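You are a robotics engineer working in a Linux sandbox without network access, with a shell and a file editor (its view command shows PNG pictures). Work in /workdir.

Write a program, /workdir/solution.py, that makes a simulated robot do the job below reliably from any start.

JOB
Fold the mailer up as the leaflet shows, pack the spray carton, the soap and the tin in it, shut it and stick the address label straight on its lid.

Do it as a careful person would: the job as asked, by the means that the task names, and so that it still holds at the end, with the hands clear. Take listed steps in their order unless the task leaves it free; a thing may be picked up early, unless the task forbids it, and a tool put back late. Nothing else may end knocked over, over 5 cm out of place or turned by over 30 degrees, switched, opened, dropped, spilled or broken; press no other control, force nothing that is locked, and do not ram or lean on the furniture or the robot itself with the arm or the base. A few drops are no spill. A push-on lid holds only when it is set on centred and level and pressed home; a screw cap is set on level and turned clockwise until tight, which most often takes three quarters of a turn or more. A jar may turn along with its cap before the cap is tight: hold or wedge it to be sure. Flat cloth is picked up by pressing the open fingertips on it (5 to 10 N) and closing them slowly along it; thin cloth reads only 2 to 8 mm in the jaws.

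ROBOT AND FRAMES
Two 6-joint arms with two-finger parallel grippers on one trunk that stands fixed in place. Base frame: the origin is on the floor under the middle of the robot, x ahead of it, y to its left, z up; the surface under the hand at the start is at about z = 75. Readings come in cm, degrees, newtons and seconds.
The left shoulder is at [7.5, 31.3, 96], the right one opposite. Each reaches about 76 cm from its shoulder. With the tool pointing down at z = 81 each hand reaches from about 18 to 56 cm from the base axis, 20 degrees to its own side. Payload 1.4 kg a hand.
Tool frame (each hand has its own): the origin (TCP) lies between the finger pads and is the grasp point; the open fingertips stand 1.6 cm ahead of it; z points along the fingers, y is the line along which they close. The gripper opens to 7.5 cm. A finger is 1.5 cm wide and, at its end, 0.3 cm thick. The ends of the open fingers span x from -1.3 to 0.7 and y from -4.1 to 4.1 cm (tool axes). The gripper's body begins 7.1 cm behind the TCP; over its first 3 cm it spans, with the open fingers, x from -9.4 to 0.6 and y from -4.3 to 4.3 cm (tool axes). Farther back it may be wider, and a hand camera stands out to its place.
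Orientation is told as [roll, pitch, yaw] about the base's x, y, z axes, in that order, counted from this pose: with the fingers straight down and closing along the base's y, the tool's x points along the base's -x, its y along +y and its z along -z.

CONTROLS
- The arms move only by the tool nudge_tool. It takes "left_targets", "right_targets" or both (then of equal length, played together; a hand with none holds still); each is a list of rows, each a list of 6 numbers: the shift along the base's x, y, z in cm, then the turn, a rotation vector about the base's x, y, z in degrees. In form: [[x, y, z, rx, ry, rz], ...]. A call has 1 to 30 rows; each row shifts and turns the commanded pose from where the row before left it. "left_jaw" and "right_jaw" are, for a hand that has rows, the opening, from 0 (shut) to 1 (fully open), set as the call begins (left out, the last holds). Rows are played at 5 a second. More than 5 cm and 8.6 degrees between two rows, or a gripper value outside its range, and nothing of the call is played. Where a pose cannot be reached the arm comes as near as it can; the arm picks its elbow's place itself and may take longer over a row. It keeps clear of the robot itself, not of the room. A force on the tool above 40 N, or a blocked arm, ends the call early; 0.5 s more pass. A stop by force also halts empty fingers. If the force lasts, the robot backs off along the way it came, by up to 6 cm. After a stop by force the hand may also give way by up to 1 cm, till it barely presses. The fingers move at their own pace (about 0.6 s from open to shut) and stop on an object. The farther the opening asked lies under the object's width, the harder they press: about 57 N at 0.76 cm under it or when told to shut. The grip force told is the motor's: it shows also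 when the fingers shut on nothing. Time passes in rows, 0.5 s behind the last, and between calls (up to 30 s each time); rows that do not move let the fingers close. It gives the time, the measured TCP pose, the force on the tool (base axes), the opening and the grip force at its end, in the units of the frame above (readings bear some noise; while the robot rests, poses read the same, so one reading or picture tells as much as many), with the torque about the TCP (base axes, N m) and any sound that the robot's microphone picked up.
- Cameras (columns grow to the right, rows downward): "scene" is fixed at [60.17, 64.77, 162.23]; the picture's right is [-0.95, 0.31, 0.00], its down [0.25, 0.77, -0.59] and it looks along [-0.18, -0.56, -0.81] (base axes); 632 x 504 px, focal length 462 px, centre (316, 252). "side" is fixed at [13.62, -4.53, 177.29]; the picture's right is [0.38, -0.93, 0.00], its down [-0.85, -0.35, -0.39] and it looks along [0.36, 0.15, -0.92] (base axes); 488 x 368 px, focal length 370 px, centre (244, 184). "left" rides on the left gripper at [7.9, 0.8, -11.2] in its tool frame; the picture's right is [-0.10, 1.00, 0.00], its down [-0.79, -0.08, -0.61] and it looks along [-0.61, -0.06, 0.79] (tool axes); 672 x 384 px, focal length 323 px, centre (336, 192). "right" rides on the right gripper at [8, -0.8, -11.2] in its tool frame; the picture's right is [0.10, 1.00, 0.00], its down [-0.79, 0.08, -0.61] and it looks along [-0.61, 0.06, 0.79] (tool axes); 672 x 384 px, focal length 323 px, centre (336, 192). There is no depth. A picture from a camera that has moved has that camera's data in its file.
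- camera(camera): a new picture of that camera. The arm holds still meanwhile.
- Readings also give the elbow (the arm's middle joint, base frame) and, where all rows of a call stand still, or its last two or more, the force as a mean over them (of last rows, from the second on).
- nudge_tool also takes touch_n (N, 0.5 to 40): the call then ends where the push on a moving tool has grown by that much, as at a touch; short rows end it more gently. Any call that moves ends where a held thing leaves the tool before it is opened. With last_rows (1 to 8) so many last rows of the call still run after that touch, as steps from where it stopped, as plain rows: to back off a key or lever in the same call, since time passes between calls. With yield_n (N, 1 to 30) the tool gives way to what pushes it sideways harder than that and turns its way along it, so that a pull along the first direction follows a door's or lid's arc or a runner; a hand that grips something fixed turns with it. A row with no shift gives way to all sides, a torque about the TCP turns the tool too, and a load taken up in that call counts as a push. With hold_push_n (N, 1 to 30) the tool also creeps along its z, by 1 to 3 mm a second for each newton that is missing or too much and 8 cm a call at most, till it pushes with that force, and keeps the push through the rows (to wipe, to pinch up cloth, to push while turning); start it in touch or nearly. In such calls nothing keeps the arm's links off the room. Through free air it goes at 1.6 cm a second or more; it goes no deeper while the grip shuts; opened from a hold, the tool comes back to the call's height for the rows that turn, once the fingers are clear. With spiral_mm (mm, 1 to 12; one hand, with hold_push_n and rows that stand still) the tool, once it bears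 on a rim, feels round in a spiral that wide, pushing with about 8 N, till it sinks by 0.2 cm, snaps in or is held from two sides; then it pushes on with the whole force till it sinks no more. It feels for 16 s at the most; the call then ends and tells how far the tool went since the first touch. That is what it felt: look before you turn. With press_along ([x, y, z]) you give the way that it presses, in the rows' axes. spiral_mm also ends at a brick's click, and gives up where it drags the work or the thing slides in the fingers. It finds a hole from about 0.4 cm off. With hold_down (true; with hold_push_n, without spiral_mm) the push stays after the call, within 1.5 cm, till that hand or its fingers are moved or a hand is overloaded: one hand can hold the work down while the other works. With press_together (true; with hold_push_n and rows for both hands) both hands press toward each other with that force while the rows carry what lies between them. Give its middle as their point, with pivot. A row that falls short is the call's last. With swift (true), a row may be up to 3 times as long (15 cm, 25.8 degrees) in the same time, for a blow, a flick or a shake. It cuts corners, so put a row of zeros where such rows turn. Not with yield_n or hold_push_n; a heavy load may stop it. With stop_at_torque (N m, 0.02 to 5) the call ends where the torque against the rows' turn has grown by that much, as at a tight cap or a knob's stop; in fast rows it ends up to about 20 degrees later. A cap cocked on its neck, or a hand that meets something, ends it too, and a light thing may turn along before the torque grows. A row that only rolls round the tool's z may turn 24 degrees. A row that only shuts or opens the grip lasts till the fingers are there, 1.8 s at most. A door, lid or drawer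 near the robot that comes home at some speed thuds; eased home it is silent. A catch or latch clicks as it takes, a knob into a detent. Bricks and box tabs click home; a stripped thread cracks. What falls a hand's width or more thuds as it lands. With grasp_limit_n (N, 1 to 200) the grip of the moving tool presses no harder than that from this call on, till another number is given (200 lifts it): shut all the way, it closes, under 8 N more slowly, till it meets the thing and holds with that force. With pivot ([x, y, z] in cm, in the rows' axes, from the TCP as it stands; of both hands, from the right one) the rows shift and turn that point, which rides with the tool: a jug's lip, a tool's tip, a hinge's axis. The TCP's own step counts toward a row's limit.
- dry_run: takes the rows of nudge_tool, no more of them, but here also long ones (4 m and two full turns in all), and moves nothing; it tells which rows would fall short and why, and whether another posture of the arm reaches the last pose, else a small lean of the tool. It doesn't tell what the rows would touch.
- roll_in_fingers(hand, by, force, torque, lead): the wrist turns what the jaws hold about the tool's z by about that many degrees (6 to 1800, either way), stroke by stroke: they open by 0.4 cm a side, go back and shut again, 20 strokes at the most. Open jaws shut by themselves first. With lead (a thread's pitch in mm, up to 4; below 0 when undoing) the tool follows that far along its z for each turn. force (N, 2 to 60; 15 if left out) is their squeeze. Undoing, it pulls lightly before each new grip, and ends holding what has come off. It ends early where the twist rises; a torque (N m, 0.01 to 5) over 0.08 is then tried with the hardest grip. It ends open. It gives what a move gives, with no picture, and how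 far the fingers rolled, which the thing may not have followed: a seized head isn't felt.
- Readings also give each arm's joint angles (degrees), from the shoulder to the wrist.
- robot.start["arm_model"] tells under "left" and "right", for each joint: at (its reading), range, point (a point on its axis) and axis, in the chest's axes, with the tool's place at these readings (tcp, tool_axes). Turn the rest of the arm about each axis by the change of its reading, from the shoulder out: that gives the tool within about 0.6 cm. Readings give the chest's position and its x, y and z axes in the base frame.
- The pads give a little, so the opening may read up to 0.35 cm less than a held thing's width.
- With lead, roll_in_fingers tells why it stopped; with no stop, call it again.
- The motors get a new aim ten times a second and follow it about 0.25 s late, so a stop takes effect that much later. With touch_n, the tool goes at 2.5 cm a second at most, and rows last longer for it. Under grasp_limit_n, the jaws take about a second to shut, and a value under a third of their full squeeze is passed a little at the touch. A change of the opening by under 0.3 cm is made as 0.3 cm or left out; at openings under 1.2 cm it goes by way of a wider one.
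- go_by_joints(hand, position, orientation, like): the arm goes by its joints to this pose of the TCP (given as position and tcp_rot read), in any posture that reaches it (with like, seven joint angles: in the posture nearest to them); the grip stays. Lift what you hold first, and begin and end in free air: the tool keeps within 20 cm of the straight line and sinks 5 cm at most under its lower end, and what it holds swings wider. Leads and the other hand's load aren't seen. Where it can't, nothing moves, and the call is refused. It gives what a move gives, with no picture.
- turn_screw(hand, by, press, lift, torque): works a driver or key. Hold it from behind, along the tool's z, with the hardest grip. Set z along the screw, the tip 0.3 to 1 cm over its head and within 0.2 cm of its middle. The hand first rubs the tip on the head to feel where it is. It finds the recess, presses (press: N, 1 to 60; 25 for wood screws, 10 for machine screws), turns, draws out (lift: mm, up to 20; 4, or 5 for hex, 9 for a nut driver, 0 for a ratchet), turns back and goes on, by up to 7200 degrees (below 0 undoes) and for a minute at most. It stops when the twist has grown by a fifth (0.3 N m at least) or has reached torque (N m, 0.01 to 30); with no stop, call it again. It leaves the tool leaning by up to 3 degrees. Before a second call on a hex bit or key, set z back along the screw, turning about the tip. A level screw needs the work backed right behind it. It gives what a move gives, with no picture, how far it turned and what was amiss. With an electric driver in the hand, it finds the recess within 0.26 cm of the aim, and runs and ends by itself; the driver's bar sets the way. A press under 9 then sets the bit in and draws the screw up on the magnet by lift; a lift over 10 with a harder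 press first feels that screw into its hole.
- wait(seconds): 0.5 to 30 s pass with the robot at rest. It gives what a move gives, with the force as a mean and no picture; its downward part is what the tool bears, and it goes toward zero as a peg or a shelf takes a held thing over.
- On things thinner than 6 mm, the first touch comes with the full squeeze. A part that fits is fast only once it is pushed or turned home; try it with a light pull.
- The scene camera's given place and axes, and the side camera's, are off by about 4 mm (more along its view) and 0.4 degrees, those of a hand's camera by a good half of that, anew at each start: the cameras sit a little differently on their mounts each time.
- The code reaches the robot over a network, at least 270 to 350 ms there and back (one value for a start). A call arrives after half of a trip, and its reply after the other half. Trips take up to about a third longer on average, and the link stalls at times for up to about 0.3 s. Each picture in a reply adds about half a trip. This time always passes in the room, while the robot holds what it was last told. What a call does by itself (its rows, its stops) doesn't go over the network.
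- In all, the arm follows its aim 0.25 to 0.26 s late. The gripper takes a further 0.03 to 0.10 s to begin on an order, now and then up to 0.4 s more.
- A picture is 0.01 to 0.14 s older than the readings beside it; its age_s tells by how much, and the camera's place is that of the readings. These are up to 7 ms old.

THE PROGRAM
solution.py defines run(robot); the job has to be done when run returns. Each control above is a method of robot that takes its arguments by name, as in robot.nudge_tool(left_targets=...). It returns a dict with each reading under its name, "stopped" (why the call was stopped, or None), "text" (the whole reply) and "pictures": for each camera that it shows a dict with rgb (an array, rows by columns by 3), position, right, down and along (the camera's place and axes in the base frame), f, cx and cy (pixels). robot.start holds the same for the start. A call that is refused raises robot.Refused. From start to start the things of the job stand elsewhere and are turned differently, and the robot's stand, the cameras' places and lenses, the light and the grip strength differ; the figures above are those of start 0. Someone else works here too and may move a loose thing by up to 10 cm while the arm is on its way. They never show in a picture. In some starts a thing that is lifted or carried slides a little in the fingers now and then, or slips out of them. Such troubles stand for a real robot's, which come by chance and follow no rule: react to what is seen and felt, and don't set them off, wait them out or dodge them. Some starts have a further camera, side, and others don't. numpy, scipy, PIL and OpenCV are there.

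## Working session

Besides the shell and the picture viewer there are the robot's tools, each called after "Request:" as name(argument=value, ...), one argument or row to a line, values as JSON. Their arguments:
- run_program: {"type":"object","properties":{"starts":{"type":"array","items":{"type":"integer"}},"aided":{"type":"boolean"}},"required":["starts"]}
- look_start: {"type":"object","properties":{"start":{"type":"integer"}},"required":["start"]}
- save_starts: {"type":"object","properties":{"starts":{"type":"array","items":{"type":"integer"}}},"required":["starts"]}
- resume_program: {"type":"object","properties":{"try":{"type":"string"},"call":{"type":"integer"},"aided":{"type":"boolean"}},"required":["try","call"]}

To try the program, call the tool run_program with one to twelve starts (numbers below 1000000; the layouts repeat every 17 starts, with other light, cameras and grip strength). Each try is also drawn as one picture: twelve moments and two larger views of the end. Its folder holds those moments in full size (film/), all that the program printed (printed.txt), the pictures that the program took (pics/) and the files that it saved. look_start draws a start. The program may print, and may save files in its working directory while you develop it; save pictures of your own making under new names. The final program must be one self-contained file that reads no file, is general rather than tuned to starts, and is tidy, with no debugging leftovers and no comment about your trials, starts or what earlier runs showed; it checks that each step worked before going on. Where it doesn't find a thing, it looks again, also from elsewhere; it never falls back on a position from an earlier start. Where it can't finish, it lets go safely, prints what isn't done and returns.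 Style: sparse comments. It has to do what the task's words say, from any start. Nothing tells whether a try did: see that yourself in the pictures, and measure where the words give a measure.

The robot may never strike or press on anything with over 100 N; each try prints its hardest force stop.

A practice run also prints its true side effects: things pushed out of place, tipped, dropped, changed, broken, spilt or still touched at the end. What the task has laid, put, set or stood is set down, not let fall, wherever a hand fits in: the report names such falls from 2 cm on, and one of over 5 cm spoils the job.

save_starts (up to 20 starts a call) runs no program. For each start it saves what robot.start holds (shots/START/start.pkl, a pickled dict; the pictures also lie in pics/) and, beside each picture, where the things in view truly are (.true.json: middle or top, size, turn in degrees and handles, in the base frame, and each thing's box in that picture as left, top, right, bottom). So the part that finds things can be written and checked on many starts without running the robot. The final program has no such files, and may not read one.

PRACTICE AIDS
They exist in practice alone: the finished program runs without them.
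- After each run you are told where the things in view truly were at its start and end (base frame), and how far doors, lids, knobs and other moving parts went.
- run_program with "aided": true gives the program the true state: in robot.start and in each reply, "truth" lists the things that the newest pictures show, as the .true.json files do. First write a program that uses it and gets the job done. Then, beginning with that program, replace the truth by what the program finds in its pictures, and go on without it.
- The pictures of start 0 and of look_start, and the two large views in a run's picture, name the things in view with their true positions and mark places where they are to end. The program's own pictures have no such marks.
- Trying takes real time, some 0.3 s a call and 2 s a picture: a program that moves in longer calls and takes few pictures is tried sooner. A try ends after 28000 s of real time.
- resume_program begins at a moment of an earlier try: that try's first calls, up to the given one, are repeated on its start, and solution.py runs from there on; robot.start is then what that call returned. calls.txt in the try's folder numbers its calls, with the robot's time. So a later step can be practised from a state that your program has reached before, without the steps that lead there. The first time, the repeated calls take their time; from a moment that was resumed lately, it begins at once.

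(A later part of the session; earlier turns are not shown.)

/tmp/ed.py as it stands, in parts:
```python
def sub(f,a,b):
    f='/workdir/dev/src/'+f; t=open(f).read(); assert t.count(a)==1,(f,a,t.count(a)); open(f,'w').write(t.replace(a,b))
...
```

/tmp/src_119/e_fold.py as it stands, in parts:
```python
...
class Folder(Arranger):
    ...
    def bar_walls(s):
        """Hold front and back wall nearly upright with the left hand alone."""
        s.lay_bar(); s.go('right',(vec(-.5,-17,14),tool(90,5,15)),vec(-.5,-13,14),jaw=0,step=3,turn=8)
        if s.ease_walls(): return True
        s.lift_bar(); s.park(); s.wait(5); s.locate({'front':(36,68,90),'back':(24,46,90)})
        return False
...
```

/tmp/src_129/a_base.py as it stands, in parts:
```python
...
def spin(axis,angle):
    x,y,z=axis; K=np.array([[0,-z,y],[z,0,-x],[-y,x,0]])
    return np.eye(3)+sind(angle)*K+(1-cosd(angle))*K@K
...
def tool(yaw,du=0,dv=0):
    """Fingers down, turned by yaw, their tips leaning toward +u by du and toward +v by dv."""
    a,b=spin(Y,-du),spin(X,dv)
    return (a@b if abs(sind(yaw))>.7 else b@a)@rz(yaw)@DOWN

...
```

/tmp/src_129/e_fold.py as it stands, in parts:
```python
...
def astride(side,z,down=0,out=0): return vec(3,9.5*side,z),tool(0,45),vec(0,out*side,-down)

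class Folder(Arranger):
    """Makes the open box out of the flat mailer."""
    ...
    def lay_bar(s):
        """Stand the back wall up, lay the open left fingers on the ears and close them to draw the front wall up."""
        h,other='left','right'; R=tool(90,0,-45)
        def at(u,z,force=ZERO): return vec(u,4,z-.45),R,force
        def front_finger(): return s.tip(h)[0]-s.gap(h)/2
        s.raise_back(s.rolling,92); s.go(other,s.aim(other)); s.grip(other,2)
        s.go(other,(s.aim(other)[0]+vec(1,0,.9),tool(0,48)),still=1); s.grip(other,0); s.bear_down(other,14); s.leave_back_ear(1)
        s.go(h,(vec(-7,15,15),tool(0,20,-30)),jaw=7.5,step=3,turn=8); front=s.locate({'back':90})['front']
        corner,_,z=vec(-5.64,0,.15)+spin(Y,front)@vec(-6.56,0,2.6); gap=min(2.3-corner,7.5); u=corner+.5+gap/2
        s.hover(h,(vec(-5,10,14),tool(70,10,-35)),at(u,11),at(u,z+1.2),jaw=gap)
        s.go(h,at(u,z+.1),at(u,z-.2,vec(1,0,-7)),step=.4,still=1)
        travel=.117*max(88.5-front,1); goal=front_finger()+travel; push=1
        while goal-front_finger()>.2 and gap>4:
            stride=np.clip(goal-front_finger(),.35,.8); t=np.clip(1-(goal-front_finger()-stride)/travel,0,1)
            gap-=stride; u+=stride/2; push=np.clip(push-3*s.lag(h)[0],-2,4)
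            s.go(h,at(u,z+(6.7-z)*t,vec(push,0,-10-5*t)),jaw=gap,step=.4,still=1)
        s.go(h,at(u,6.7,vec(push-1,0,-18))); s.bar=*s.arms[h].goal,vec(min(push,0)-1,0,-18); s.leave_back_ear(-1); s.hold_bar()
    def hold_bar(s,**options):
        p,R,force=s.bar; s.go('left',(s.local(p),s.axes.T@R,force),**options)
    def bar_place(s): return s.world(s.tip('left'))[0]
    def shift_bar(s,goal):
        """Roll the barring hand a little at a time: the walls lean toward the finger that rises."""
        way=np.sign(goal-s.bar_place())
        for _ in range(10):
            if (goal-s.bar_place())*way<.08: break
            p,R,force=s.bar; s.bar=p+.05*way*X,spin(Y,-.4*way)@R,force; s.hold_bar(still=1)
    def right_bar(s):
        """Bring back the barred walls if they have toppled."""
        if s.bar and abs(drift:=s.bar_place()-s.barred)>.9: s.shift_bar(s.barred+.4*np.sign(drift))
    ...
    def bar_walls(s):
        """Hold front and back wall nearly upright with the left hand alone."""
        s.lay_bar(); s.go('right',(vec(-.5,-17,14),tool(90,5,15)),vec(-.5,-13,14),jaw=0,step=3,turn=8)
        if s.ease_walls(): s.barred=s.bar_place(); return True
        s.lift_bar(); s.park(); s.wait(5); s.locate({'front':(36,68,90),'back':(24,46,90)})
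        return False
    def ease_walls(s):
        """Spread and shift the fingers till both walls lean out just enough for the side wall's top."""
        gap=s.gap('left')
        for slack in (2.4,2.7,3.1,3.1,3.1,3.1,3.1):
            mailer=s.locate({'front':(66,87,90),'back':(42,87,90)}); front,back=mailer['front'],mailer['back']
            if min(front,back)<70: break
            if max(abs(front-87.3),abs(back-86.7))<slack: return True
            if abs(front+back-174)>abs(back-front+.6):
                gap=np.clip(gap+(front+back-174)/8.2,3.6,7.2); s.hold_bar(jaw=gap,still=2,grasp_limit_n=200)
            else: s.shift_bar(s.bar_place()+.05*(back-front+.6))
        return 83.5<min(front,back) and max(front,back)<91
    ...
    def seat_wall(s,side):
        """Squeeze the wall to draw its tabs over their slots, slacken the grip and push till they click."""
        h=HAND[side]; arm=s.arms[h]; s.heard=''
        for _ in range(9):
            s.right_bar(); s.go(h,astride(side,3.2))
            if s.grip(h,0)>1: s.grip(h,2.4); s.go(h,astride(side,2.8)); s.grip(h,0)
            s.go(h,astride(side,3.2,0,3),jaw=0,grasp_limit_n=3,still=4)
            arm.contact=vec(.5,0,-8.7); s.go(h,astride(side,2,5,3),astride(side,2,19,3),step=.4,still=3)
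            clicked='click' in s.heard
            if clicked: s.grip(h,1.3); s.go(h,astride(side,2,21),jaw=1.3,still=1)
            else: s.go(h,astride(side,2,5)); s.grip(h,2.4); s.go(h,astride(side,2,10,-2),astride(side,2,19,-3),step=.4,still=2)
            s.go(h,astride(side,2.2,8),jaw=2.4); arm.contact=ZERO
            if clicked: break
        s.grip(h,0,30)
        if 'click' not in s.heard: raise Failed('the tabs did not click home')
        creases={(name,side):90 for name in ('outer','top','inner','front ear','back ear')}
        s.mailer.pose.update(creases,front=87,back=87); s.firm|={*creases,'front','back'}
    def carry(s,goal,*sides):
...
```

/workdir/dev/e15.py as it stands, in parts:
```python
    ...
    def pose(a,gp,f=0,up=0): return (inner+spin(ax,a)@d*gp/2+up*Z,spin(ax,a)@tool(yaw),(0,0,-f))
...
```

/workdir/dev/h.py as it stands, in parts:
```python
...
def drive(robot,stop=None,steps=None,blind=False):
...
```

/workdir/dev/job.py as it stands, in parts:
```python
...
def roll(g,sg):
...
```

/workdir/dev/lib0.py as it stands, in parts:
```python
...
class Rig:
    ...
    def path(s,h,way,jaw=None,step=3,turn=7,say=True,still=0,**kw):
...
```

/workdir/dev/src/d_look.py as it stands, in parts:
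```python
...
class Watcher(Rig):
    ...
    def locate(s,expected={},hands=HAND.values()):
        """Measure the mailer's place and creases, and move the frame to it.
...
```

```bash
cd /workdir; cat > /tmp/e132.py <<'E'
import sys; sys.path.insert(0,'/tmp')
from ed import sub
sub('e_fold.py',"""        h,other='left','right'; R=tool(90,0,-45)
        def at(u,z,force=ZERO): return vec(u,4,z-.45),R,force""","""        h,other='left','right'; roll=np.interp(s.rolling[1],[7,15],[3,0])
        def at(u,z,force=ZERO): return vec(u,4,z-.45),spin(Y,-roll*force[2]/18)@tool(90,0,-45),force""")
sub('e_fold.py',"""        way=np.sign(goal-s.bar_place())
        for _ in range(10):
            if (goal-s.bar_place())*way<.08: break
            p,R,force=s.bar; s.bar=p+.05*way*X,spin(Y,-.4*way)@R,force; s.hold_bar(still=1)
""","""        def roll(angle): p,R,force=s.bar; s.bar=p+angle/8*X,spin(Y,-angle)@R,force; s.hold_bar(still=1)
        way=np.sign(goal-s.bar_place())
        for _ in range(10):
            roll(.4*way)
            if (goal-s.bar_place())*way<.08: return roll(-1.2*way)
""")
sub('e_fold.py',"""            if abs(front+back-174)>abs(back-front+.6):""","""            if abs(front+back-174)>abs(back-front+.6) and front<max(92,back+3):""")
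sub('e_fold.py',"""        if s.ease_walls(): s.barred=s.bar_place(); return True
""","""        if s.ease_walls(): return True
""")
sub('e_fold.py',"""            mailer=s.locate({'front':(66,87,90),'back':(42,87,90)}); front,back=mailer['front'],mailer['back']
""","""            mailer=s.locate({'front':(66,87,90),'back':(42,87,90)}); front,back=mailer['front'],mailer['back']; s.barred=s.bar_place()
""")
sub('e_fold.py',"""        h=HAND[side]; arm=s.arms[h]; s.heard=''
        for _ in range(9):
            s.right_bar(); s.go(h,astride(side,3.2))
""","""        h=HAND[side]; arm=s.arms[h]; s.heard=''
        creases={(name,side):90 for name in ('outer','top','inner','front ear','back ear')}; s.mailer.pose.update(creases)
        for attempt in range(12):
            s.right_bar(); s.go(h,astride(side,3.2))
            if s.bar and attempt in (2,4,7): s.ease_walls(); s.go(h,astride(side,3.2))
""")
sub('e_fold.py',"""        creases={(name,side):90 for name in ('outer','top','inner','front ear','back ear')}
        s.mailer.pose.update(creases,front=87,back=87)""","""        s.mailer.pose.update(creases,front=87,back=87)""")
E
python3 /tmp/e132.py; cat > solution.py <<'E'
import sys; sys.path.insert(0,'/workdir/dev'); import h
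M=h.M; _seat=M.Folder.seat_wall
def seat_wall(g,side):
    if g.bar and g.upset: g.hold_bar(jaw=g.gap('left')+.8,still=2,grasp_limit_n=200); g.robot.say('   !! upset')
    _seat(g,side)
M.Folder.seat_wall=seat_wall
def run(robot):
    k=int(robot.start['pictures']['scene']['rgb'].sum())
    M.Folder.upset=k%4<3
    h.drive(robot,stop='unbar',blind=k%2==0)
E
for n in 289 290 291 292 297 303 304 305; do echo -n "$n:$((n%17)) "; done
```

```text
289:0 290:1 291:2 292:3 297:8 303:14 304:15 305:16 
```

Request:
run_program(
  starts=[289,290,291,292,297,303,304,305],
  aided=true,
)

```text
start 289: the program ran to its end; ended at 508 s after 298 calls; force stops 0; side effects: order box right side is still touched; order box right inner is still touched; order box left front ear is still touched; order box left back ear is still touched; picture: runs/132_start289/film.png
truly, at the start (base frame, cm): mailer middle [40.9, 7.9, 75.1], turned -83.0 degrees; spray carton middle [49.9, 41.5, 75.9], turned 58.0 degrees; mailer inside top [41.3, 7.9, 75.3], turned -83.0 degrees; soap middle [39.6, -22.9, 75.8], turned -104.0 degrees; tin middle [52.5, 30.7, 75.8], turned 67.0 degrees; address label middle [61.0, -28.2, 82.5], turned -57.0 degrees; mailer left front ear middle [30.5, 18.7, 75.1], turned to -0.0 degrees (shut 90.0, open 0.0); mailer left outer wall middle [39.2, 21.1, 75.1], turned to -0.0 degrees (shut 90.0, open 0.0); mailer left wall top middle [38.7, 24.8, 75.1], turned to 0.0 degrees (shut 90.0, open 0.0); mailer left inner wall middle [38.2, 28.5, 75.1], turned to 0.0 degrees (shut 90.0, open 0.0); mailer front wall middle [31.9, 6.7, 75.1], turned to 0.0 degrees (shut 90.0, open 0.0); mailer left back ear middle [48.2, 20.9, 75.1], turned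 to 0.0 degrees (shut 90.0, open 0.0); mailer right front ear middle [33.5, -5.2, 75.1], turned to -0.0 degrees (shut 90.0, open 0.0); mailer back wall middle [49.9, 9.0, 75.1], turned to -0.0 degrees (shut 90.0, open 0.0); mailer right outer wall middle [42.5, -5.3, 75.1], turned to -0.0 degrees (shut 90.0, open 0.0); mailer right wall top middle [43.0, -9.1, 75.1], turned to 0.0 degrees (shut 90.0, open 0.0)
truly, at the end (base frame, cm): mailer middle [41.8, 2.3, 75.1], turned -88.0 degrees; spray carton middle [49.9, 41.5, 75.9], turned 58.0 degrees; mailer inside top [42.2, 2.3, 75.3], turned -88.0 degrees; soap middle [37.7, -32.8, 75.8], turned -119.0 degrees; tin middle [52.5, 30.7, 75.8], turned 67.0 degrees; address label middle [61.0, -28.2, 82.5], turned -57.0 degrees; mailer right outer wall middle [42.1, -7.5, 78.6], turned to 89.7 degrees (shut 90.0, open 0.0); mailer right inner wall middle [42.1, -6.9, 78.6], turned to 90.0 degrees (shut 90.0, open 0.0); mailer right back ear middle [45.5, -7.1, 78.7], turned to 89.5 degrees (shut 90.0, open 0.0); mailer right wall top middle [42.1, -7.2, 82.0], turned to 90.5 degrees (shut 90.0, open 0.0); mailer right front ear middle [38.9, -7.3, 78.6], turned to 89.5 degrees (shut 90.0, open 0.0); mailer left front ear middle [38.2, 11.6, 78.6], turned to 92.2 degrees (shut 90.0, open 0.0); mailer left back ear middle [44.8, 12.1, 78.7], turned to 85.8 degrees (shut 90.0, open 0.0); mailer front wall middle [36.0, 2.1, 78.6], turned to 87.8 degrees (shut 90.0, open 0.0); mailer back wall middle [47.7, 2.5, 78.6], turned to 85.4 degrees (shut 90.0, open 0.0); mailer left lid wing middle [48.1, 13.8, 87.5], turned to -0.6 degrees (shut 90.0, open 0.0)
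truly, parts that move: mailer left front ear turns from 90 (shut) to 0 (open) degrees: -0 at the start, -1.1 to 172 on the way, 92.2 at the end; mailer left outer wall turns from 90 (shut) to 0 (open) degrees: -0 at the start, -0 to 2.1 on the way, 0.1 at the end; mailer left wall top turns from 90 (shut) to 0 (open) degrees: 0 at the start, 0 to 14.4 on the way, 1.5 at the end; mailer left inner wall turns from 90 (shut) to 0 (open) degrees: 0 at the start, 0 to 46.4 on the way, 19.3 at the end; mailer front wall turns from 90 (shut) to 0 (open) degrees: 0 at the start, 0 to 134.9 on the way, 87.8 at the end; mailer left back ear turns from 90 (shut) to 0 (open) degrees: 0 at the start, 0 to 172 on the way, 85.8 at the end; mailer right front ear turns from 90 (shut) to 0 (open) degrees: -0 at the start, -1.6 to 172 on the way, 89.5 at the end; mailer back wall turns from 90 (shut) to 0 (open) degrees: -0 at the start, -0 to 92.4 on the way, 85.4 at the end

start 290: the program ran to its end; ended at 531 s after 310 calls; force stops 0; side effects: order box right side is still touched; order box right inner is still touched; order box left front ear is still touched; order box left back ear is still touched; picture: runs/132_start290/film.png
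truly, at the start (base frame, cm): mailer middle [45.6, -1.1, 75.1], turned -65.0 degrees; spray carton middle [42.2, 31.2, 75.9], turned 37.0 degrees; mailer inside top [46.0, -1.0, 75.3], turned -65.0 degrees; soap middle [38.9, -32.6, 75.8], turned -35.0 degrees; tin middle [64.2, 30.2, 75.8], turned 52.0 degrees; address label middle [53.0, -43.1, 82.5], turned -59.0 degrees; mailer front wall middle [37.4, -5.0, 75.1], turned to 0.0 degrees (shut 90.0, open 0.0); mailer right front ear middle [42.5, -15.8, 75.1], turned to -0.0 degrees (shut 90.0, open 0.0); mailer left front ear middle [32.4, 6.0, 75.1], turned to -0.0 degrees (shut 90.0, open 0.0); mailer right outer wall middle [51.2, -13.2, 75.1], turned to -0.0 degrees (shut 90.0, open 0.0); mailer left wall top middle [38.4, 14.4, 75.1], turned to 0.0 degrees (shut 90.0, open 0.0); mailer left inner wall middle [36.9, 17.7, 75.1], turned to 0.0 degrees (shut 90.0, open 0.0); mailer left outer wall middle [40.0, 10.9, 75.1], turned to -0.0 degrees (shut 90.0, open 0.0); mailer right wall top middle [52.8, -16.6, 75.1], turned to 0.0 degrees (shut 90.0, open 0.0); mailer right inner wall middle [54.4, -20.0, 75.1], turned to 0.0 degrees (shut 90.0, open 0.0); mailer left back ear middle [48.7, 13.5, 75.1], turned to 0.0 degrees (shut 90.0, open 0.0)
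truly, at the end (base frame, cm): mailer middle [41.4, 2.7, 75.2], turned -90.0 degrees; spray carton middle [49.9, 35.0, 75.9], turned 41.0 degrees; mailer inside top [41.8, 2.7, 75.3], turned -90.0 degrees; soap middle [38.9, -32.6, 75.8], turned -35.0 degrees; tin middle [55.0, 25.9, 75.8], turned 48.0 degrees; address label middle [53.0, -43.1, 82.5], turned -59.0 degrees; mailer right outer wall middle [41.5, -7.2, 78.6], turned to 89.6 degrees (shut 90.0, open 0.0); mailer right inner wall middle [41.5, -6.5, 78.7], turned to 90.5 degrees (shut 90.0, open 0.0); mailer right back ear middle [44.9, -6.8, 78.7], turned to 89.5 degrees (shut 90.0, open 0.0); mailer right front ear middle [38.1, -6.9, 78.7], turned to 89.5 degrees (shut 90.0, open 0.0); mailer right wall top middle [41.5, -6.9, 82.1], turned to 89.9 degrees (shut 90.0, open 0.0); mailer left front ear middle [38.0, 11.9, 78.6], turned to 95.2 degrees (shut 90.0, open 0.0); mailer left back ear middle [44.8, 12.1, 78.7], turned to 90.5 degrees (shut 90.0, open 0.0); mailer front wall middle [35.5, 2.7, 78.6], turned to 85.8 degrees (shut 90.0, open 0.0); mailer back wall middle [47.4, 2.7, 78.6], turned to 85.3 degrees (shut 90.0, open 0.0); mailer lid middle [48.1, 2.7, 87.5], turned to -0.2 degrees (shut 90.0, open 0.0)
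truly, parts that move: mailer front wall turns from 90 (shut) to 0 (open) degrees: 0 at the start, 0 to 133.7 on the way, 85.8 at the end; mailer right front ear turns from 90 (shut) to 0 (open) degrees: -0 at the start, -1.8 to 172 on the way, 89.5 at the end; mailer left front ear turns from 90 (shut) to 0 (open) degrees: -0 at the start, -0 to 172 on the way, 95.2 at the end; mailer right outer wall turns from 90 (shut) to 0 (open) degrees: -0 at the start, -0.1 to 90.4 on the way, 89.6 at the end; mailer left wall top turns from 90 (shut) to 0 (open) degrees: 0 at the start, 0 to 17.7 on the way, 4.6 at the end; mailer left inner wall turns from 90 (shut) to 0 (open) degrees: 0 at the start, 0 to 44.4 on the way, 18.9 at the end; mailer left outer wall turns from 90 (shut) to 0 (open) degrees: -0 at the start, -0.2 to 2.4 on the way, 0.1 at the end; mailer right wall top turns from 90 (shut) to 0 (open) degrees: 0 at the start, 0 to 98.7 on the way, 89.9 at the end

start 291: the program ran to its end; ended at 505 s after 298 calls; force stops 0; side effects: order box right side is still touched; order box right inner is still touched; order box left front ear is still touched; order box left back ear is still touched; picture: runs/132_start291/film.png
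truly, at the start (base frame, cm): mailer middle [38.0, 6.1, 75.1], turned -101.0 degrees; spray carton middle [40.7, 38.9, 75.9], turned 129.0 degrees; mailer inside top [38.3, 6.0, 75.3], turned -101.0 degrees; soap middle [42.1, -21.2, 75.8], turned -112.0 degrees; tin middle [61.5, 26.3, 75.8], turned -54.0 degrees; address label middle [57.0, -27.7, 82.5], turned -73.0 degrees; mailer right wall top middle [34.7, -10.7, 75.1], turned to 0.0 degrees (shut 90.0, open 0.0); mailer right inner wall middle [34.0, -14.3, 75.1], turned to 0.0 degrees (shut 90.0, open 0.0); mailer left front ear middle [31.5, 19.6, 75.1], turned to -0.0 degrees (shut 90.0, open 0.0); mailer right outer wall middle [35.4, -6.9, 75.1], turned to -0.0 degrees (shut 90.0, open 0.0); mailer left outer wall middle [40.5, 19.2, 75.1], turned to -0.0 degrees (shut 90.0, open 0.0); mailer left wall top middle [41.2, 22.9, 75.1], turned to 0.0 degrees (shut 90.0, open 0.0); mailer right front ear middle [26.8, -3.9, 75.1], turned to -0.0 degrees (shut 90.0, open 0.0); mailer left inner wall middle [41.9, 26.5, 75.1], turned to 0.0 degrees (shut 90.0, open 0.0); mailer right back ear middle [44.4, -7.4, 75.1], turned to 0.0 degrees (shut 90.0, open 0.0); mailer front wall middle [29.0, 7.9, 75.1], turned to 0.0 degrees (shut 90.0, open 0.0)
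truly, at the end (base frame, cm): mailer middle [41.3, 3.3, 75.1], turned -89.0 degrees; spray carton middle [40.7, 38.9, 75.9], turned 129.0 degrees; mailer inside top [41.7, 3.3, 75.3], turned -89.0 degrees; soap middle [41.8, -32.4, 75.8], turned -122.0 degrees; tin middle [54.0, 28.2, 75.8], turned -53.0 degrees; address label middle [57.0, -27.7, 82.5], turned -73.0 degrees; mailer right outer wall middle [41.5, -6.5, 78.6], turned to 89.6 degrees (shut 90.0, open 0.0); mailer right inner wall middle [41.5, -5.9, 78.6], turned to 89.5 degrees (shut 90.0, open 0.0); mailer right wall top middle [41.5, -6.2, 82.0], turned to 90.9 degrees (shut 90.0, open 0.0); mailer right front ear middle [38.3, -6.2, 78.5], turned to 89.5 degrees (shut 90.0, open 0.0); mailer left front ear middle [38.0, 12.5, 78.5], turned to 95.6 degrees (shut 90.0, open 0.0); mailer left back ear middle [44.5, 13.0, 78.6], turned to 87.2 degrees (shut 90.0, open 0.0); mailer back wall middle [47.2, 3.4, 78.6], turned to 87.0 degrees (shut 90.0, open 0.0); mailer front wall middle [35.6, 3.2, 78.6], turned to 88.5 degrees (shut 90.0, open 0.0); mailer left lid wing middle [47.5, 14.7, 87.5], turned to -0.3 degrees (shut 90.0, open 0.0); mailer lid middle [47.7, 3.4, 87.5], turned to -0.5 degrees (shut 90.0, open 0.0)
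truly, parts that move: mailer right wall top turns from 90 (shut) to 0 (open) degrees: 0 at the start, 0 to 98.2 on the way, 90.9 at the end; mailer right inner wall turns from 90 (shut) to 0 (open) degrees: 0 at the start, 0 to 106.5 on the way, 89.5 at the end; mailer left front ear turns from 90 (shut) to 0 (open) degrees: -0 at the start, -1.5 to 172 on the way, 95.6 at the end; mailer right outer wall turns from 90 (shut) to 0 (open) degrees: -0 at the start, -0 to 90.5 on the way, 89.6 at the end; mailer left outer wall turns from 90 (shut) to 0 (open) degrees: -0 at the start, -0 to 2.3 on the way, 0.1 at the end; mailer left wall top turns from 90 (shut) to 0 (open) degrees: 0 at the start, 0 to 16.1 on the way, 1.6 at the end; mailer right front ear turns from 90 (shut) to 0 (open) degrees: -0 at the start, -1.7 to 172 on the way, 89.5 at the end; mailer left inner wall turns from 90 (shut) to 0 (open) degrees: 0 at the start, 0 to 43.9 on the way, 17 at the end

start 292: the program ran to its end; ended at 517 s after 307 calls; force stops 0; side effects: order box right side is still touched; order box right inner is still touched; order box left front ear is still touched; order box left back ear is still touched; picture: runs/132_start292/film.png
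truly, at the start (base frame, cm): mailer middle [40.2, 9.3, 75.1], turned -89.0 degrees; spray carton middle [42.0, 47.9, 75.9], turned -149.0 degrees; mailer inside top [40.6, 9.3, 75.3], turned -89.0 degrees; soap middle [31.4, -19.2, 75.8], turned 57.0 degrees; tin middle [29.3, 31.5, 75.8], turned 24.0 degrees; address label middle [54.8, -23.6, 82.5], turned -67.0 degrees; mailer right front ear middle [31.5, -2.9, 75.1], turned to -0.0 degrees (shut 90.0, open 0.0); mailer left front ear middle [30.9, 21.1, 75.1], turned to -0.0 degrees (shut 90.0, open 0.0); mailer right wall top middle [40.6, -7.8, 75.1], turned to 0.0 degrees (shut 90.0, open 0.0); mailer right outer wall middle [40.5, -4.0, 75.1], turned to -0.0 degrees (shut 90.0, open 0.0); mailer right inner wall middle [40.6, -11.5, 75.1], turned to 0.0 degrees (shut 90.0, open 0.0); mailer left wall top middle [39.8, 26.3, 75.1], turned to 0.0 degrees (shut 90.0, open 0.0); mailer left outer wall middle [39.9, 22.6, 75.1], turned to -0.0 degrees (shut 90.0, open 0.0); mailer left inner wall middle [39.7, 30.1, 75.1], turned to 0.0 degrees (shut 90.0, open 0.0); mailer front wall middle [31.1, 9.1, 75.1], turned to 0.0 degrees (shut 90.0, open 0.0); mailer left back ear middle [48.9, 21.5, 75.1], turned to 0.0 degrees (shut 90.0, open 0.0)
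truly, at the end (base frame, cm): mailer middle [41.4, 8.1, 75.1], turned -88.0 degrees; spray carton middle [42.0, 47.9, 75.9], turned -149.0 degrees; mailer inside top [41.8, 8.1, 75.3], turned -88.0 degrees; soap middle [30.8, -24.5, 75.8], turned 49.0 degrees; tin middle [30.5, 40.4, 75.8], turned 43.0 degrees; address label middle [54.8, -23.6, 82.5], turned -67.0 degrees; mailer right outer wall middle [41.8, -1.8, 78.6], turned to 89.6 degrees (shut 90.0, open 0.0); mailer right inner wall middle [41.8, -1.1, 78.7], turned to 90.8 degrees (shut 90.0, open 0.0); mailer right back ear middle [45.3, -1.3, 78.7], turned to 89.5 degrees (shut 90.0, open 0.0); mailer right wall top middle [41.8, -1.4, 82.1], turned to 89.7 degrees (shut 90.0, open 0.0); mailer right front ear middle [38.5, -1.6, 78.6], turned to 89.5 degrees (shut 90.0, open 0.0); mailer left front ear middle [37.7, 17.3, 78.6], turned to 92.7 degrees (shut 90.0, open 0.0); mailer left back ear middle [44.5, 18.0, 78.7], turned to 84.4 degrees (shut 90.0, open 0.0); mailer front wall middle [35.6, 7.9, 78.6], turned to 86.7 degrees (shut 90.0, open 0.0); mailer back wall middle [47.4, 8.3, 78.6], turned to 84.2 degrees (shut 90.0, open 0.0); mailer lid middle [48.3, 8.4, 87.5], turned to -0.0 degrees (shut 90.0, open 0.0)
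truly, parts that move: mailer right front ear turns from 90 (shut) to 0 (open) degrees: -0 at the start, -1.9 to 172 on the way, 89.5 at the end; mailer left front ear turns from 90 (shut) to 0 (open) degrees: -0 at the start, -1.5 to 172 on the way, 92.7 at the end; mailer right wall top turns from 90 (shut) to 0 (open) degrees: 0 at the start, 0 to 96 on the way, 89.7 at the end; mailer right outer wall turns from 90 (shut) to 0 (open) degrees: -0 at the start, -0.1 to 90.7 on the way, 89.6 at the end; mailer right inner wall turns from 90 (shut) to 0 (open) degrees: 0 at the start, 0 to 111.7 on the way, 90.8 at the end; mailer left wall top turns from 90 (shut) to 0 (open) degrees: 0 at the start, 0 to 11.8 on the way, 0.2 at the end; mailer left outer wall turns from 90 (shut) to 0 (open) degrees: -0 at the start, -0.1 to 2.1 on the way, 0.1 at the end; mailer left inner wall turns from 90 (shut) to 0 (open) degrees: 0 at the start, 0 to 50.6 on the way, 22 at the end

start 297: the program ran to its end; ended at 588 s after 346 calls; force stops 1, the hardest at 40 N; side effects: none; picture: runs/132_start297/film.png
truly, at the start (base frame, cm): mailer middle [35.7, 1.1, 75.1], turned -94.0 degrees; spray carton middle [59.0, 26.3, 75.9], turned 156.0 degrees; mailer inside top [36.1, 1.1, 75.3], turned -94.0 degrees; soap middle [39.8, -31.9, 75.8], turned 88.0 degrees; tin middle [43.0, 31.1, 75.8], turned 151.0 degrees; address label middle [53.4, -26.9, 82.5], turned -92.0 degrees; mailer left front ear middle [27.7, 13.8, 75.1], turned to -0.0 degrees (shut 90.0, open 0.0); mailer left outer wall middle [36.7, 14.4, 75.1], turned to -0.0 degrees (shut 90.0, open 0.0); mailer left wall top middle [37.0, 18.1, 75.1], turned to 0.0 degrees (shut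 90.0, open 0.0); mailer left inner wall middle [37.3, 21.9, 75.1], turned to 0.0 degrees (shut 90.0, open 0.0); mailer front wall middle [26.7, 1.8, 75.1], turned to -0.0 degrees (shut 90.0, open 0.0); mailer left back ear middle [45.6, 12.4, 75.1], turned to 0.0 degrees (shut 90.0, open 0.0); mailer back wall middle [44.8, 0.4, 75.1], turned to -0.0 degrees (shut 90.0, open 0.0); mailer left lid wing middle [54.6, 11.0, 75.1], turned to 0.0 degrees (shut 90.0, open 0.0); mailer right front ear middle [25.9, -10.2, 75.1], turned to -0.0 degrees (shut 90.0, open 0.0); mailer right inner wall middle [34.2, -19.6, 75.1], turned to 0.0 degrees (shut 90.0, open 0.0)
truly, at the end (base frame, cm): mailer middle [41.8, 4.7, 79.1], turned -88.0 degrees; spray carton middle [55.2, 32.5, 75.9], turned 162.0 degrees; mailer inside top [42.2, 4.7, 78.9], turned -88.0 degrees; soap middle [39.8, -31.9, 75.8], turned 88.0 degrees; tin middle [42.4, 39.4, 75.8], turned 163.0 degrees; address label middle [53.4, -26.9, 82.5], turned -92.0 degrees; mailer left back ear middle [48.9, 14.7, 77.7], turned to 85.6 degrees (shut 90.0, open 0.0); mailer right back ear middle [49.6, -4.5, 77.7], turned to 90.2 degrees (shut 90.0, open 0.0); mailer back wall middle [49.4, 5.0, 75.2], turned to 43.0 degrees (shut 90.0, open 0.0); mailer right lid wing middle [58.7, -5.9, 75.2], turned to 0.0 degrees (shut 90.0, open 0.0); mailer right outer wall middle [42.3, -8.6, 79.1], turned to 0.0 degrees (shut 90.0, open 0.0); mailer left lid wing middle [57.8, 16.6, 75.2], turned to 0.0 degrees (shut 90.0, open 0.0); mailer right wall top middle [42.5, -12.4, 79.1], turned to 3.3 degrees (shut 90.0, open 0.0); mailer lid middle [58.3, 5.4, 75.2], turned to -0.1 degrees (shut 90.0, open 0.0); mailer left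 front ear middle [41.1, 14.1, 84.5], turned to 91.7 degrees (shut 90.0, open 0.0); mailer right front ear middle [41.8, -4.2, 84.6], turned to 103.0 degrees (shut 90.0, open 0.0)
truly, parts that move: mailer left front ear turns from 90 (shut) to 0 (open) degrees: -0 at the start, -0.9 to 172 on the way, 91.7 at the end; mailer left outer wall turns from 90 (shut) to 0 (open) degrees: -0 at the start, -0 to 2.4 on the way, 0.1 at the end; mailer left wall top turns from 90 (shut) to 0 (open) degrees: 0 at the start, 0 to 15.5 on the way, 2.3 at the end; mailer left inner wall turns from 90 (shut) to 0 (open) degrees: 0 at the start, 0 to 45.6 on the way, 19.3 at the end; mailer front wall turns from 90 (shut) to 0 (open) degrees: -0 at the start, -0 to 134.8 on the way, 76.7 at the end; mailer left back ear turns from 90 (shut) to 0 (open) degrees: 0 at the start, 0 to 172 on the way, 85.6 at the end; mailer back wall turns from 90 (shut) to 0 (open) degrees: -0 at the start, -0 to 92.4 on the way, 43 at the end; mailer left lid wing turns from 90 (shut) to 0 (open) degrees: 0 at the start, 0 to 0.1 on the way, 0 at the end

start 303: the program ran to its end; ended at 500 s after 299 calls; force stops 0; side effects: order box right side is still touched; order box right inner is still touched; order box left back ear is still touched; order box right roll is still touched; picture: runs/132_start303/film.png
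truly, at the start (base frame, cm): mailer middle [37.9, 2.0, 75.1], turned -112.0 degrees; spray carton middle [50.5, 34.7, 75.9], turned 80.0 degrees; mailer inside top [38.3, 1.8, 75.3], turned -112.0 degrees; soap middle [38.9, -32.3, 75.8], turned 63.0 degrees; tin middle [60.3, 27.9, 75.8], turned -60.0 degrees; address label middle [54.1, -31.6, 82.5], turned -74.0 degrees; mailer right wall top middle [31.6, -13.9, 75.1], turned to 0.0 degrees (shut 90.0, open 0.0); mailer right outer wall middle [33.0, -10.4, 75.1], turned to -0.0 degrees (shut 90.0, open 0.0); mailer right inner wall middle [30.2, -17.3, 75.1], turned to 0.0 degrees (shut 90.0, open 0.0); mailer right front ear middle [25.2, -5.8, 75.1], turned to -0.0 degrees (shut 90.0, open 0.0); mailer right back ear middle [41.8, -12.5, 75.1], turned to 0.0 degrees (shut 90.0, open 0.0); mailer front wall middle [29.5, 5.4, 75.1], turned to 0.0 degrees (shut 90.0, open 0.0); mailer back wall middle [46.4, -1.4, 75.1], turned to -0.0 degrees (shut 90.0, open 0.0); mailer right lid wing middle [50.5, -15.2, 75.1], turned to 0.0 degrees (shut 90.0, open 0.0); mailer lid middle [54.7, -4.7, 75.1], turned to -0.0 degrees (shut 90.0, open 0.0); mailer left front ear middle [34.1, 16.5, 75.1], turned to -0.0 degrees (shut 90.0, open 0.0)
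truly, at the end (base frame, cm): mailer middle [41.4, 2.5, 75.1], turned -89.0 degrees; spray carton middle [50.5, 34.7, 75.9], turned 80.0 degrees; mailer inside top [41.8, 2.5, 75.3], turned -89.0 degrees; soap middle [38.9, -32.3, 75.8], turned 63.0 degrees; tin middle [55.8, 25.9, 75.8], turned -62.0 degrees; address label middle [54.1, -31.6, 82.5], turned -74.0 degrees; mailer right outer wall middle [41.6, -7.3, 78.6], turned to 89.7 degrees (shut 90.0, open 0.0); mailer right inner wall middle [41.6, -6.7, 78.6], turned to 90.0 degrees (shut 90.0, open 0.0); mailer right wall top middle [41.6, -7.0, 82.0], turned to 90.5 degrees (shut 90.0, open 0.0); mailer right front ear middle [38.4, -7.1, 78.6], turned to 89.5 degrees (shut 90.0, open 0.0); mailer left front ear middle [37.9, 11.9, 78.6], turned to 91.5 degrees (shut 90.0, open 0.0); mailer left back ear middle [44.3, 12.1, 78.5], turned to 89.7 degrees (shut 90.0, open 0.0); mailer front wall middle [35.6, 2.4, 78.6], turned to 87.8 degrees (shut 90.0, open 0.0); mailer left lid wing middle [46.9, 13.9, 87.5], turned to 0.1 degrees (shut 90.0, open 0.0); mailer back wall middle [47.1, 2.6, 78.6], turned to 89.7 degrees (shut 90.0, open 0.0); mailer lid middle [47.1, 2.6, 87.5], turned to -0.1 degrees (shut 90.0, open 0.0)
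truly, parts that move: mailer right wall top turns from 90 (shut) to 0 (open) degrees: 0 at the start, 0 to 93.2 on the way, 90.5 at the end; mailer right outer wall turns from 90 (shut) to 0 (open) degrees: -0 at the start, -0 to 90.4 on the way, 89.7 at the end; mailer right inner wall turns from 90 (shut) to 0 (open) degrees: 0 at the start, 0 to 109.4 on the way, 90 at the end; mailer right front ear turns from 90 (shut) to 0 (open) degrees: -0 at the start, -1.4 to 172 on the way, 89.5 at the end; mailer right back ear turns from 90 (shut) to 0 (open) degrees: 0 at the start, 0 to 172 on the way, 89.5 at the end; mailer front wall turns from 90 (shut) to 0 (open) degrees: 0 at the start, 0 to 134.8 on the way, 87.8 at the end; mailer back wall turns from 90 (shut) to 0 (open) degrees: -0 at the start, -0 to 92.4 on the way, 89.7 at the end; mailer right lid wing turns from 90 (shut) to 0 (open) degrees: 0 at the start, 0 to 0 on the way, 0 at the end

start 304: the program ran to its end; ended at 529 s after 294 calls; force stops 0; side effects: order box right side is still touched; order box right inner is still touched; order box left front ear is still touched; order box left back ear is still touched; picture: runs/132_start304/film.png
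truly, at the start (base frame, cm): mailer middle [40.2, -4.7, 75.1], turned -125.0 degrees; spray carton middle [35.8, 39.7, 75.9], turned 16.0 degrees; mailer inside top [40.6, -4.9, 75.3], turned -125.0 degrees; soap middle [38.8, -31.3, 75.8], turned -96.0 degrees; tin middle [61.6, 20.6, 75.8], turned -180.0 degrees; address label middle [63.5, -32.9, 82.5], turned -96.0 degrees; mailer right outer wall middle [32.7, -15.6, 75.1], turned to -0.0 degrees (shut 90.0, open 0.0); mailer right front ear middle [26.0, -9.5, 75.1], turned to -0.0 degrees (shut 90.0, open 0.0); mailer right wall top middle [30.5, -18.7, 75.1], turned to 0.0 degrees (shut 90.0, open 0.0); mailer right inner wall middle [28.4, -21.8, 75.1], turned to 0.0 degrees (shut 90.0, open 0.0); mailer right back ear middle [40.8, -19.7, 75.1], turned to 0.0 degrees (shut 90.0, open 0.0); mailer front wall middle [32.8, 0.5, 75.1], turned to 0.0 degrees (shut 90.0, open 0.0); mailer back wall middle [47.7, -9.9, 75.1], turned to -0.0 degrees (shut 90.0, open 0.0); mailer right lid wing middle [48.7, -24.2, 75.1], turned to 0.0 degrees (shut 90.0, open 0.0); mailer lid middle [55.1, -15.0, 75.1], turned to -0.0 degrees (shut 90.0, open 0.0); mailer left front ear middle [39.7, 10.3, 75.1], turned to -0.0 degrees (shut 90.0, open 0.0)
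truly, at the end (base frame, cm): mailer middle [41.3, 2.7, 75.1], turned -91.0 degrees; spray carton middle [35.8, 39.7, 75.9], turned 16.0 degrees; mailer inside top [41.7, 2.7, 75.3], turned -91.0 degrees; soap middle [35.0, -28.3, 75.8], turned -94.0 degrees; tin middle [54.5, 27.9, 75.8], turned -172.0 degrees; address label middle [63.5, -32.9, 82.5], turned -96.0 degrees; mailer right outer wall middle [41.1, -7.1, 78.6], turned to 89.7 degrees (shut 90.0, open 0.0); mailer right inner wall middle [41.1, -6.4, 78.7], turned to 90.6 degrees (shut 90.0, open 0.0); mailer right wall top middle [41.1, -6.8, 82.1], turned to 89.8 degrees (shut 90.0, open 0.0); mailer right front ear middle [37.6, -6.7, 78.7], turned to 89.5 degrees (shut 90.0, open 0.0); mailer left front ear middle [38.0, 11.9, 78.7], turned to 99.4 degrees (shut 90.0, open 0.0); mailer left back ear middle [44.6, 12.0, 78.4], turned to 93.1 degrees (shut 90.0, open 0.0); mailer front wall middle [35.3, 2.9, 78.6], turned to 84.2 degrees (shut 90.0, open 0.0); mailer back wall middle [46.9, 2.6, 78.6], turned to 91.0 degrees (shut 90.0, open 0.0); mailer lid middle [46.8, 2.6, 87.5], turned to -0.5 degrees (shut 90.0, open 0.0); mailer left lid wing middle [47.0, 13.9, 87.5], turned to 0.0 degrees (shut 90.0, open 0.0)
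truly, parts that move: mailer right outer wall turns from 90 (shut) to 0 (open) degrees: -0 at the start, -0 to 90.4 on the way, 89.7 at the end; mailer right front ear turns from 90 (shut) to 0 (open) degrees: -0 at the start, -1.6 to 172 on the way, 89.5 at the end; mailer right wall top turns from 90 (shut) to 0 (open) degrees: 0 at the start, 0 to 93.1 on the way, 89.8 at the end; mailer right inner wall turns from 90 (shut) to 0 (open) degrees: 0 at the start, 0 to 110.9 on the way, 90.6 at the end; mailer right back ear turns from 90 (shut) to 0 (open) degrees: 0 at the start, 0 to 172 on the way, 89.5 at the end; mailer front wall turns from 90 (shut) to 0 (open) degrees: 0 at the start, 0 to 132 on the way, 84.2 at the end; mailer back wall turns from 90 (shut) to 0 (open) degrees: -0 at the start, -0 to 92.5 on the way, 91 at the end; mailer right lid wing turns from 90 (shut) to 0 (open) degrees: 0 at the start, 0 to 0.1 on the way, 0 at the end

start 305: the program ran to its end; ended at 533 s after 306 calls; force stops 0; side effects: order box right side is still touched; order box right inner is still touched; order box left front ear is still touched; order box left back ear is still touched; order box right roll is still touched; picture: runs/132_start305/film.png
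truly, at the start (base frame, cm): mailer middle [36.9, 9.1, 75.1], turned -91.0 degrees; spray carton middle [30.1, 49.3, 75.9], turned 126.0 degrees; mailer inside top [37.3, 9.0, 75.3], turned -91.0 degrees; soap middle [45.5, -19.0, 75.8], turned -72.0 degrees; tin middle [46.0, 37.8, 75.8], turned 163.0 degrees; address label middle [56.8, -15.0, 82.5], turned -106.0 degrees; mailer left inner wall middle [37.1, 29.9, 75.1], turned to 0.0 degrees (shut 90.0, open 0.0); mailer right inner wall middle [36.7, -11.8, 75.1], turned to 0.0 degrees (shut 90.0, open 0.0); mailer left wall top middle [37.1, 26.1, 75.1], turned to 0.0 degrees (shut 90.0, open 0.0); mailer left front ear middle [28.1, 21.1, 75.1], turned to -0.0 degrees (shut 90.0, open 0.0); mailer right wall top middle [36.8, -8.0, 75.1], turned to 0.0 degrees (shut 90.0, open 0.0); mailer left outer wall middle [37.0, 22.4, 75.1], turned to -0.0 degrees (shut 90.0, open 0.0); mailer right outer wall middle [36.8, -4.2, 75.1], turned to -0.0 degrees (shut 90.0, open 0.0); mailer right front ear middle [27.9, -2.9, 75.1], turned to -0.0 degrees (shut 90.0, open 0.0); label feeder middle [60.9, -16.2, 78.7], turned -106.0 degrees
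truly, at the end (base frame, cm): mailer middle [41.0, 11.9, 75.1], turned -89.0 degrees; spray carton middle [30.1, 49.3, 75.9], turned 126.0 degrees; mailer inside top [41.4, 11.9, 75.3], turned -89.0 degrees; soap middle [44.5, -25.6, 75.8], turned -78.0 degrees; tin middle [47.4, 42.0, 75.8], turned 168.0 degrees; address label middle [56.8, -15.0, 82.5], turned -106.0 degrees; mailer right outer wall middle [41.1, 2.0, 78.6], turned to 89.6 degrees (shut 90.0, open 0.0); mailer right inner wall middle [41.1, 2.7, 78.6], turned to 89.9 degrees (shut 90.0, open 0.0); mailer right wall top middle [41.1, 2.4, 82.0], turned to 90.6 degrees (shut 90.0, open 0.0); mailer right front ear middle [37.8, 2.3, 78.6], turned to 89.5 degrees (shut 90.0, open 0.0); mailer left front ear middle [37.6, 20.9, 78.6], turned to 99.2 degrees (shut 90.0, open 0.0); mailer left back ear middle [44.2, 21.4, 78.6], turned to 90.2 degrees (shut 90.0, open 0.0); mailer front wall middle [35.2, 11.8, 78.6], turned to 87.7 degrees (shut 90.0, open 0.0); mailer back wall middle [46.8, 12.0, 78.6], turned to 87.7 degrees (shut 90.0, open 0.0); mailer lid middle [47.2, 12.0, 87.5], turned to -0.5 degrees (shut 90.0, open 0.0); mailer left lid wing middle [47.1, 23.2, 87.5], turned to -0.9 degrees (shut 90.0, open 0.0)
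truly, parts that move: mailer left inner wall turns from 90 (shut) to 0 (open) degrees: 0 at the start, 0 to 46 on the way, 19 at the end; mailer right inner wall turns from 90 (shut) to 0 (open) degrees: 0 at the start, 0 to 108.4 on the way, 89.9 at the end; mailer left wall top turns from 90 (shut) to 0 (open) degrees: 0 at the start, 0 to 14.3 on the way, 0.7 at the end; mailer left front ear turns from 90 (shut) to 0 (open) degrees: -0 at the start, -3 to 172 on the way, 99.2 at the end; mailer right wall top turns from 90 (shut) to 0 (open) degrees: 0 at the start, 0 to 97.6 on the way, 90.6 at the end; mailer left outer wall turns from 90 (shut) to 0 (open) degrees: -0 at the start, -0.1 to 2.3 on the way, 0.2 at the end; mailer right outer wall turns from 90 (shut) to 0 (open) degrees: -0 at the start, -0.1 to 90.4 on the way, 89.6 at the end; mailer right front ear turns from 90 (shut) to 0 (open) degrees: -0 at the start, -3 to 172 on the way, 89.5 at the end
```

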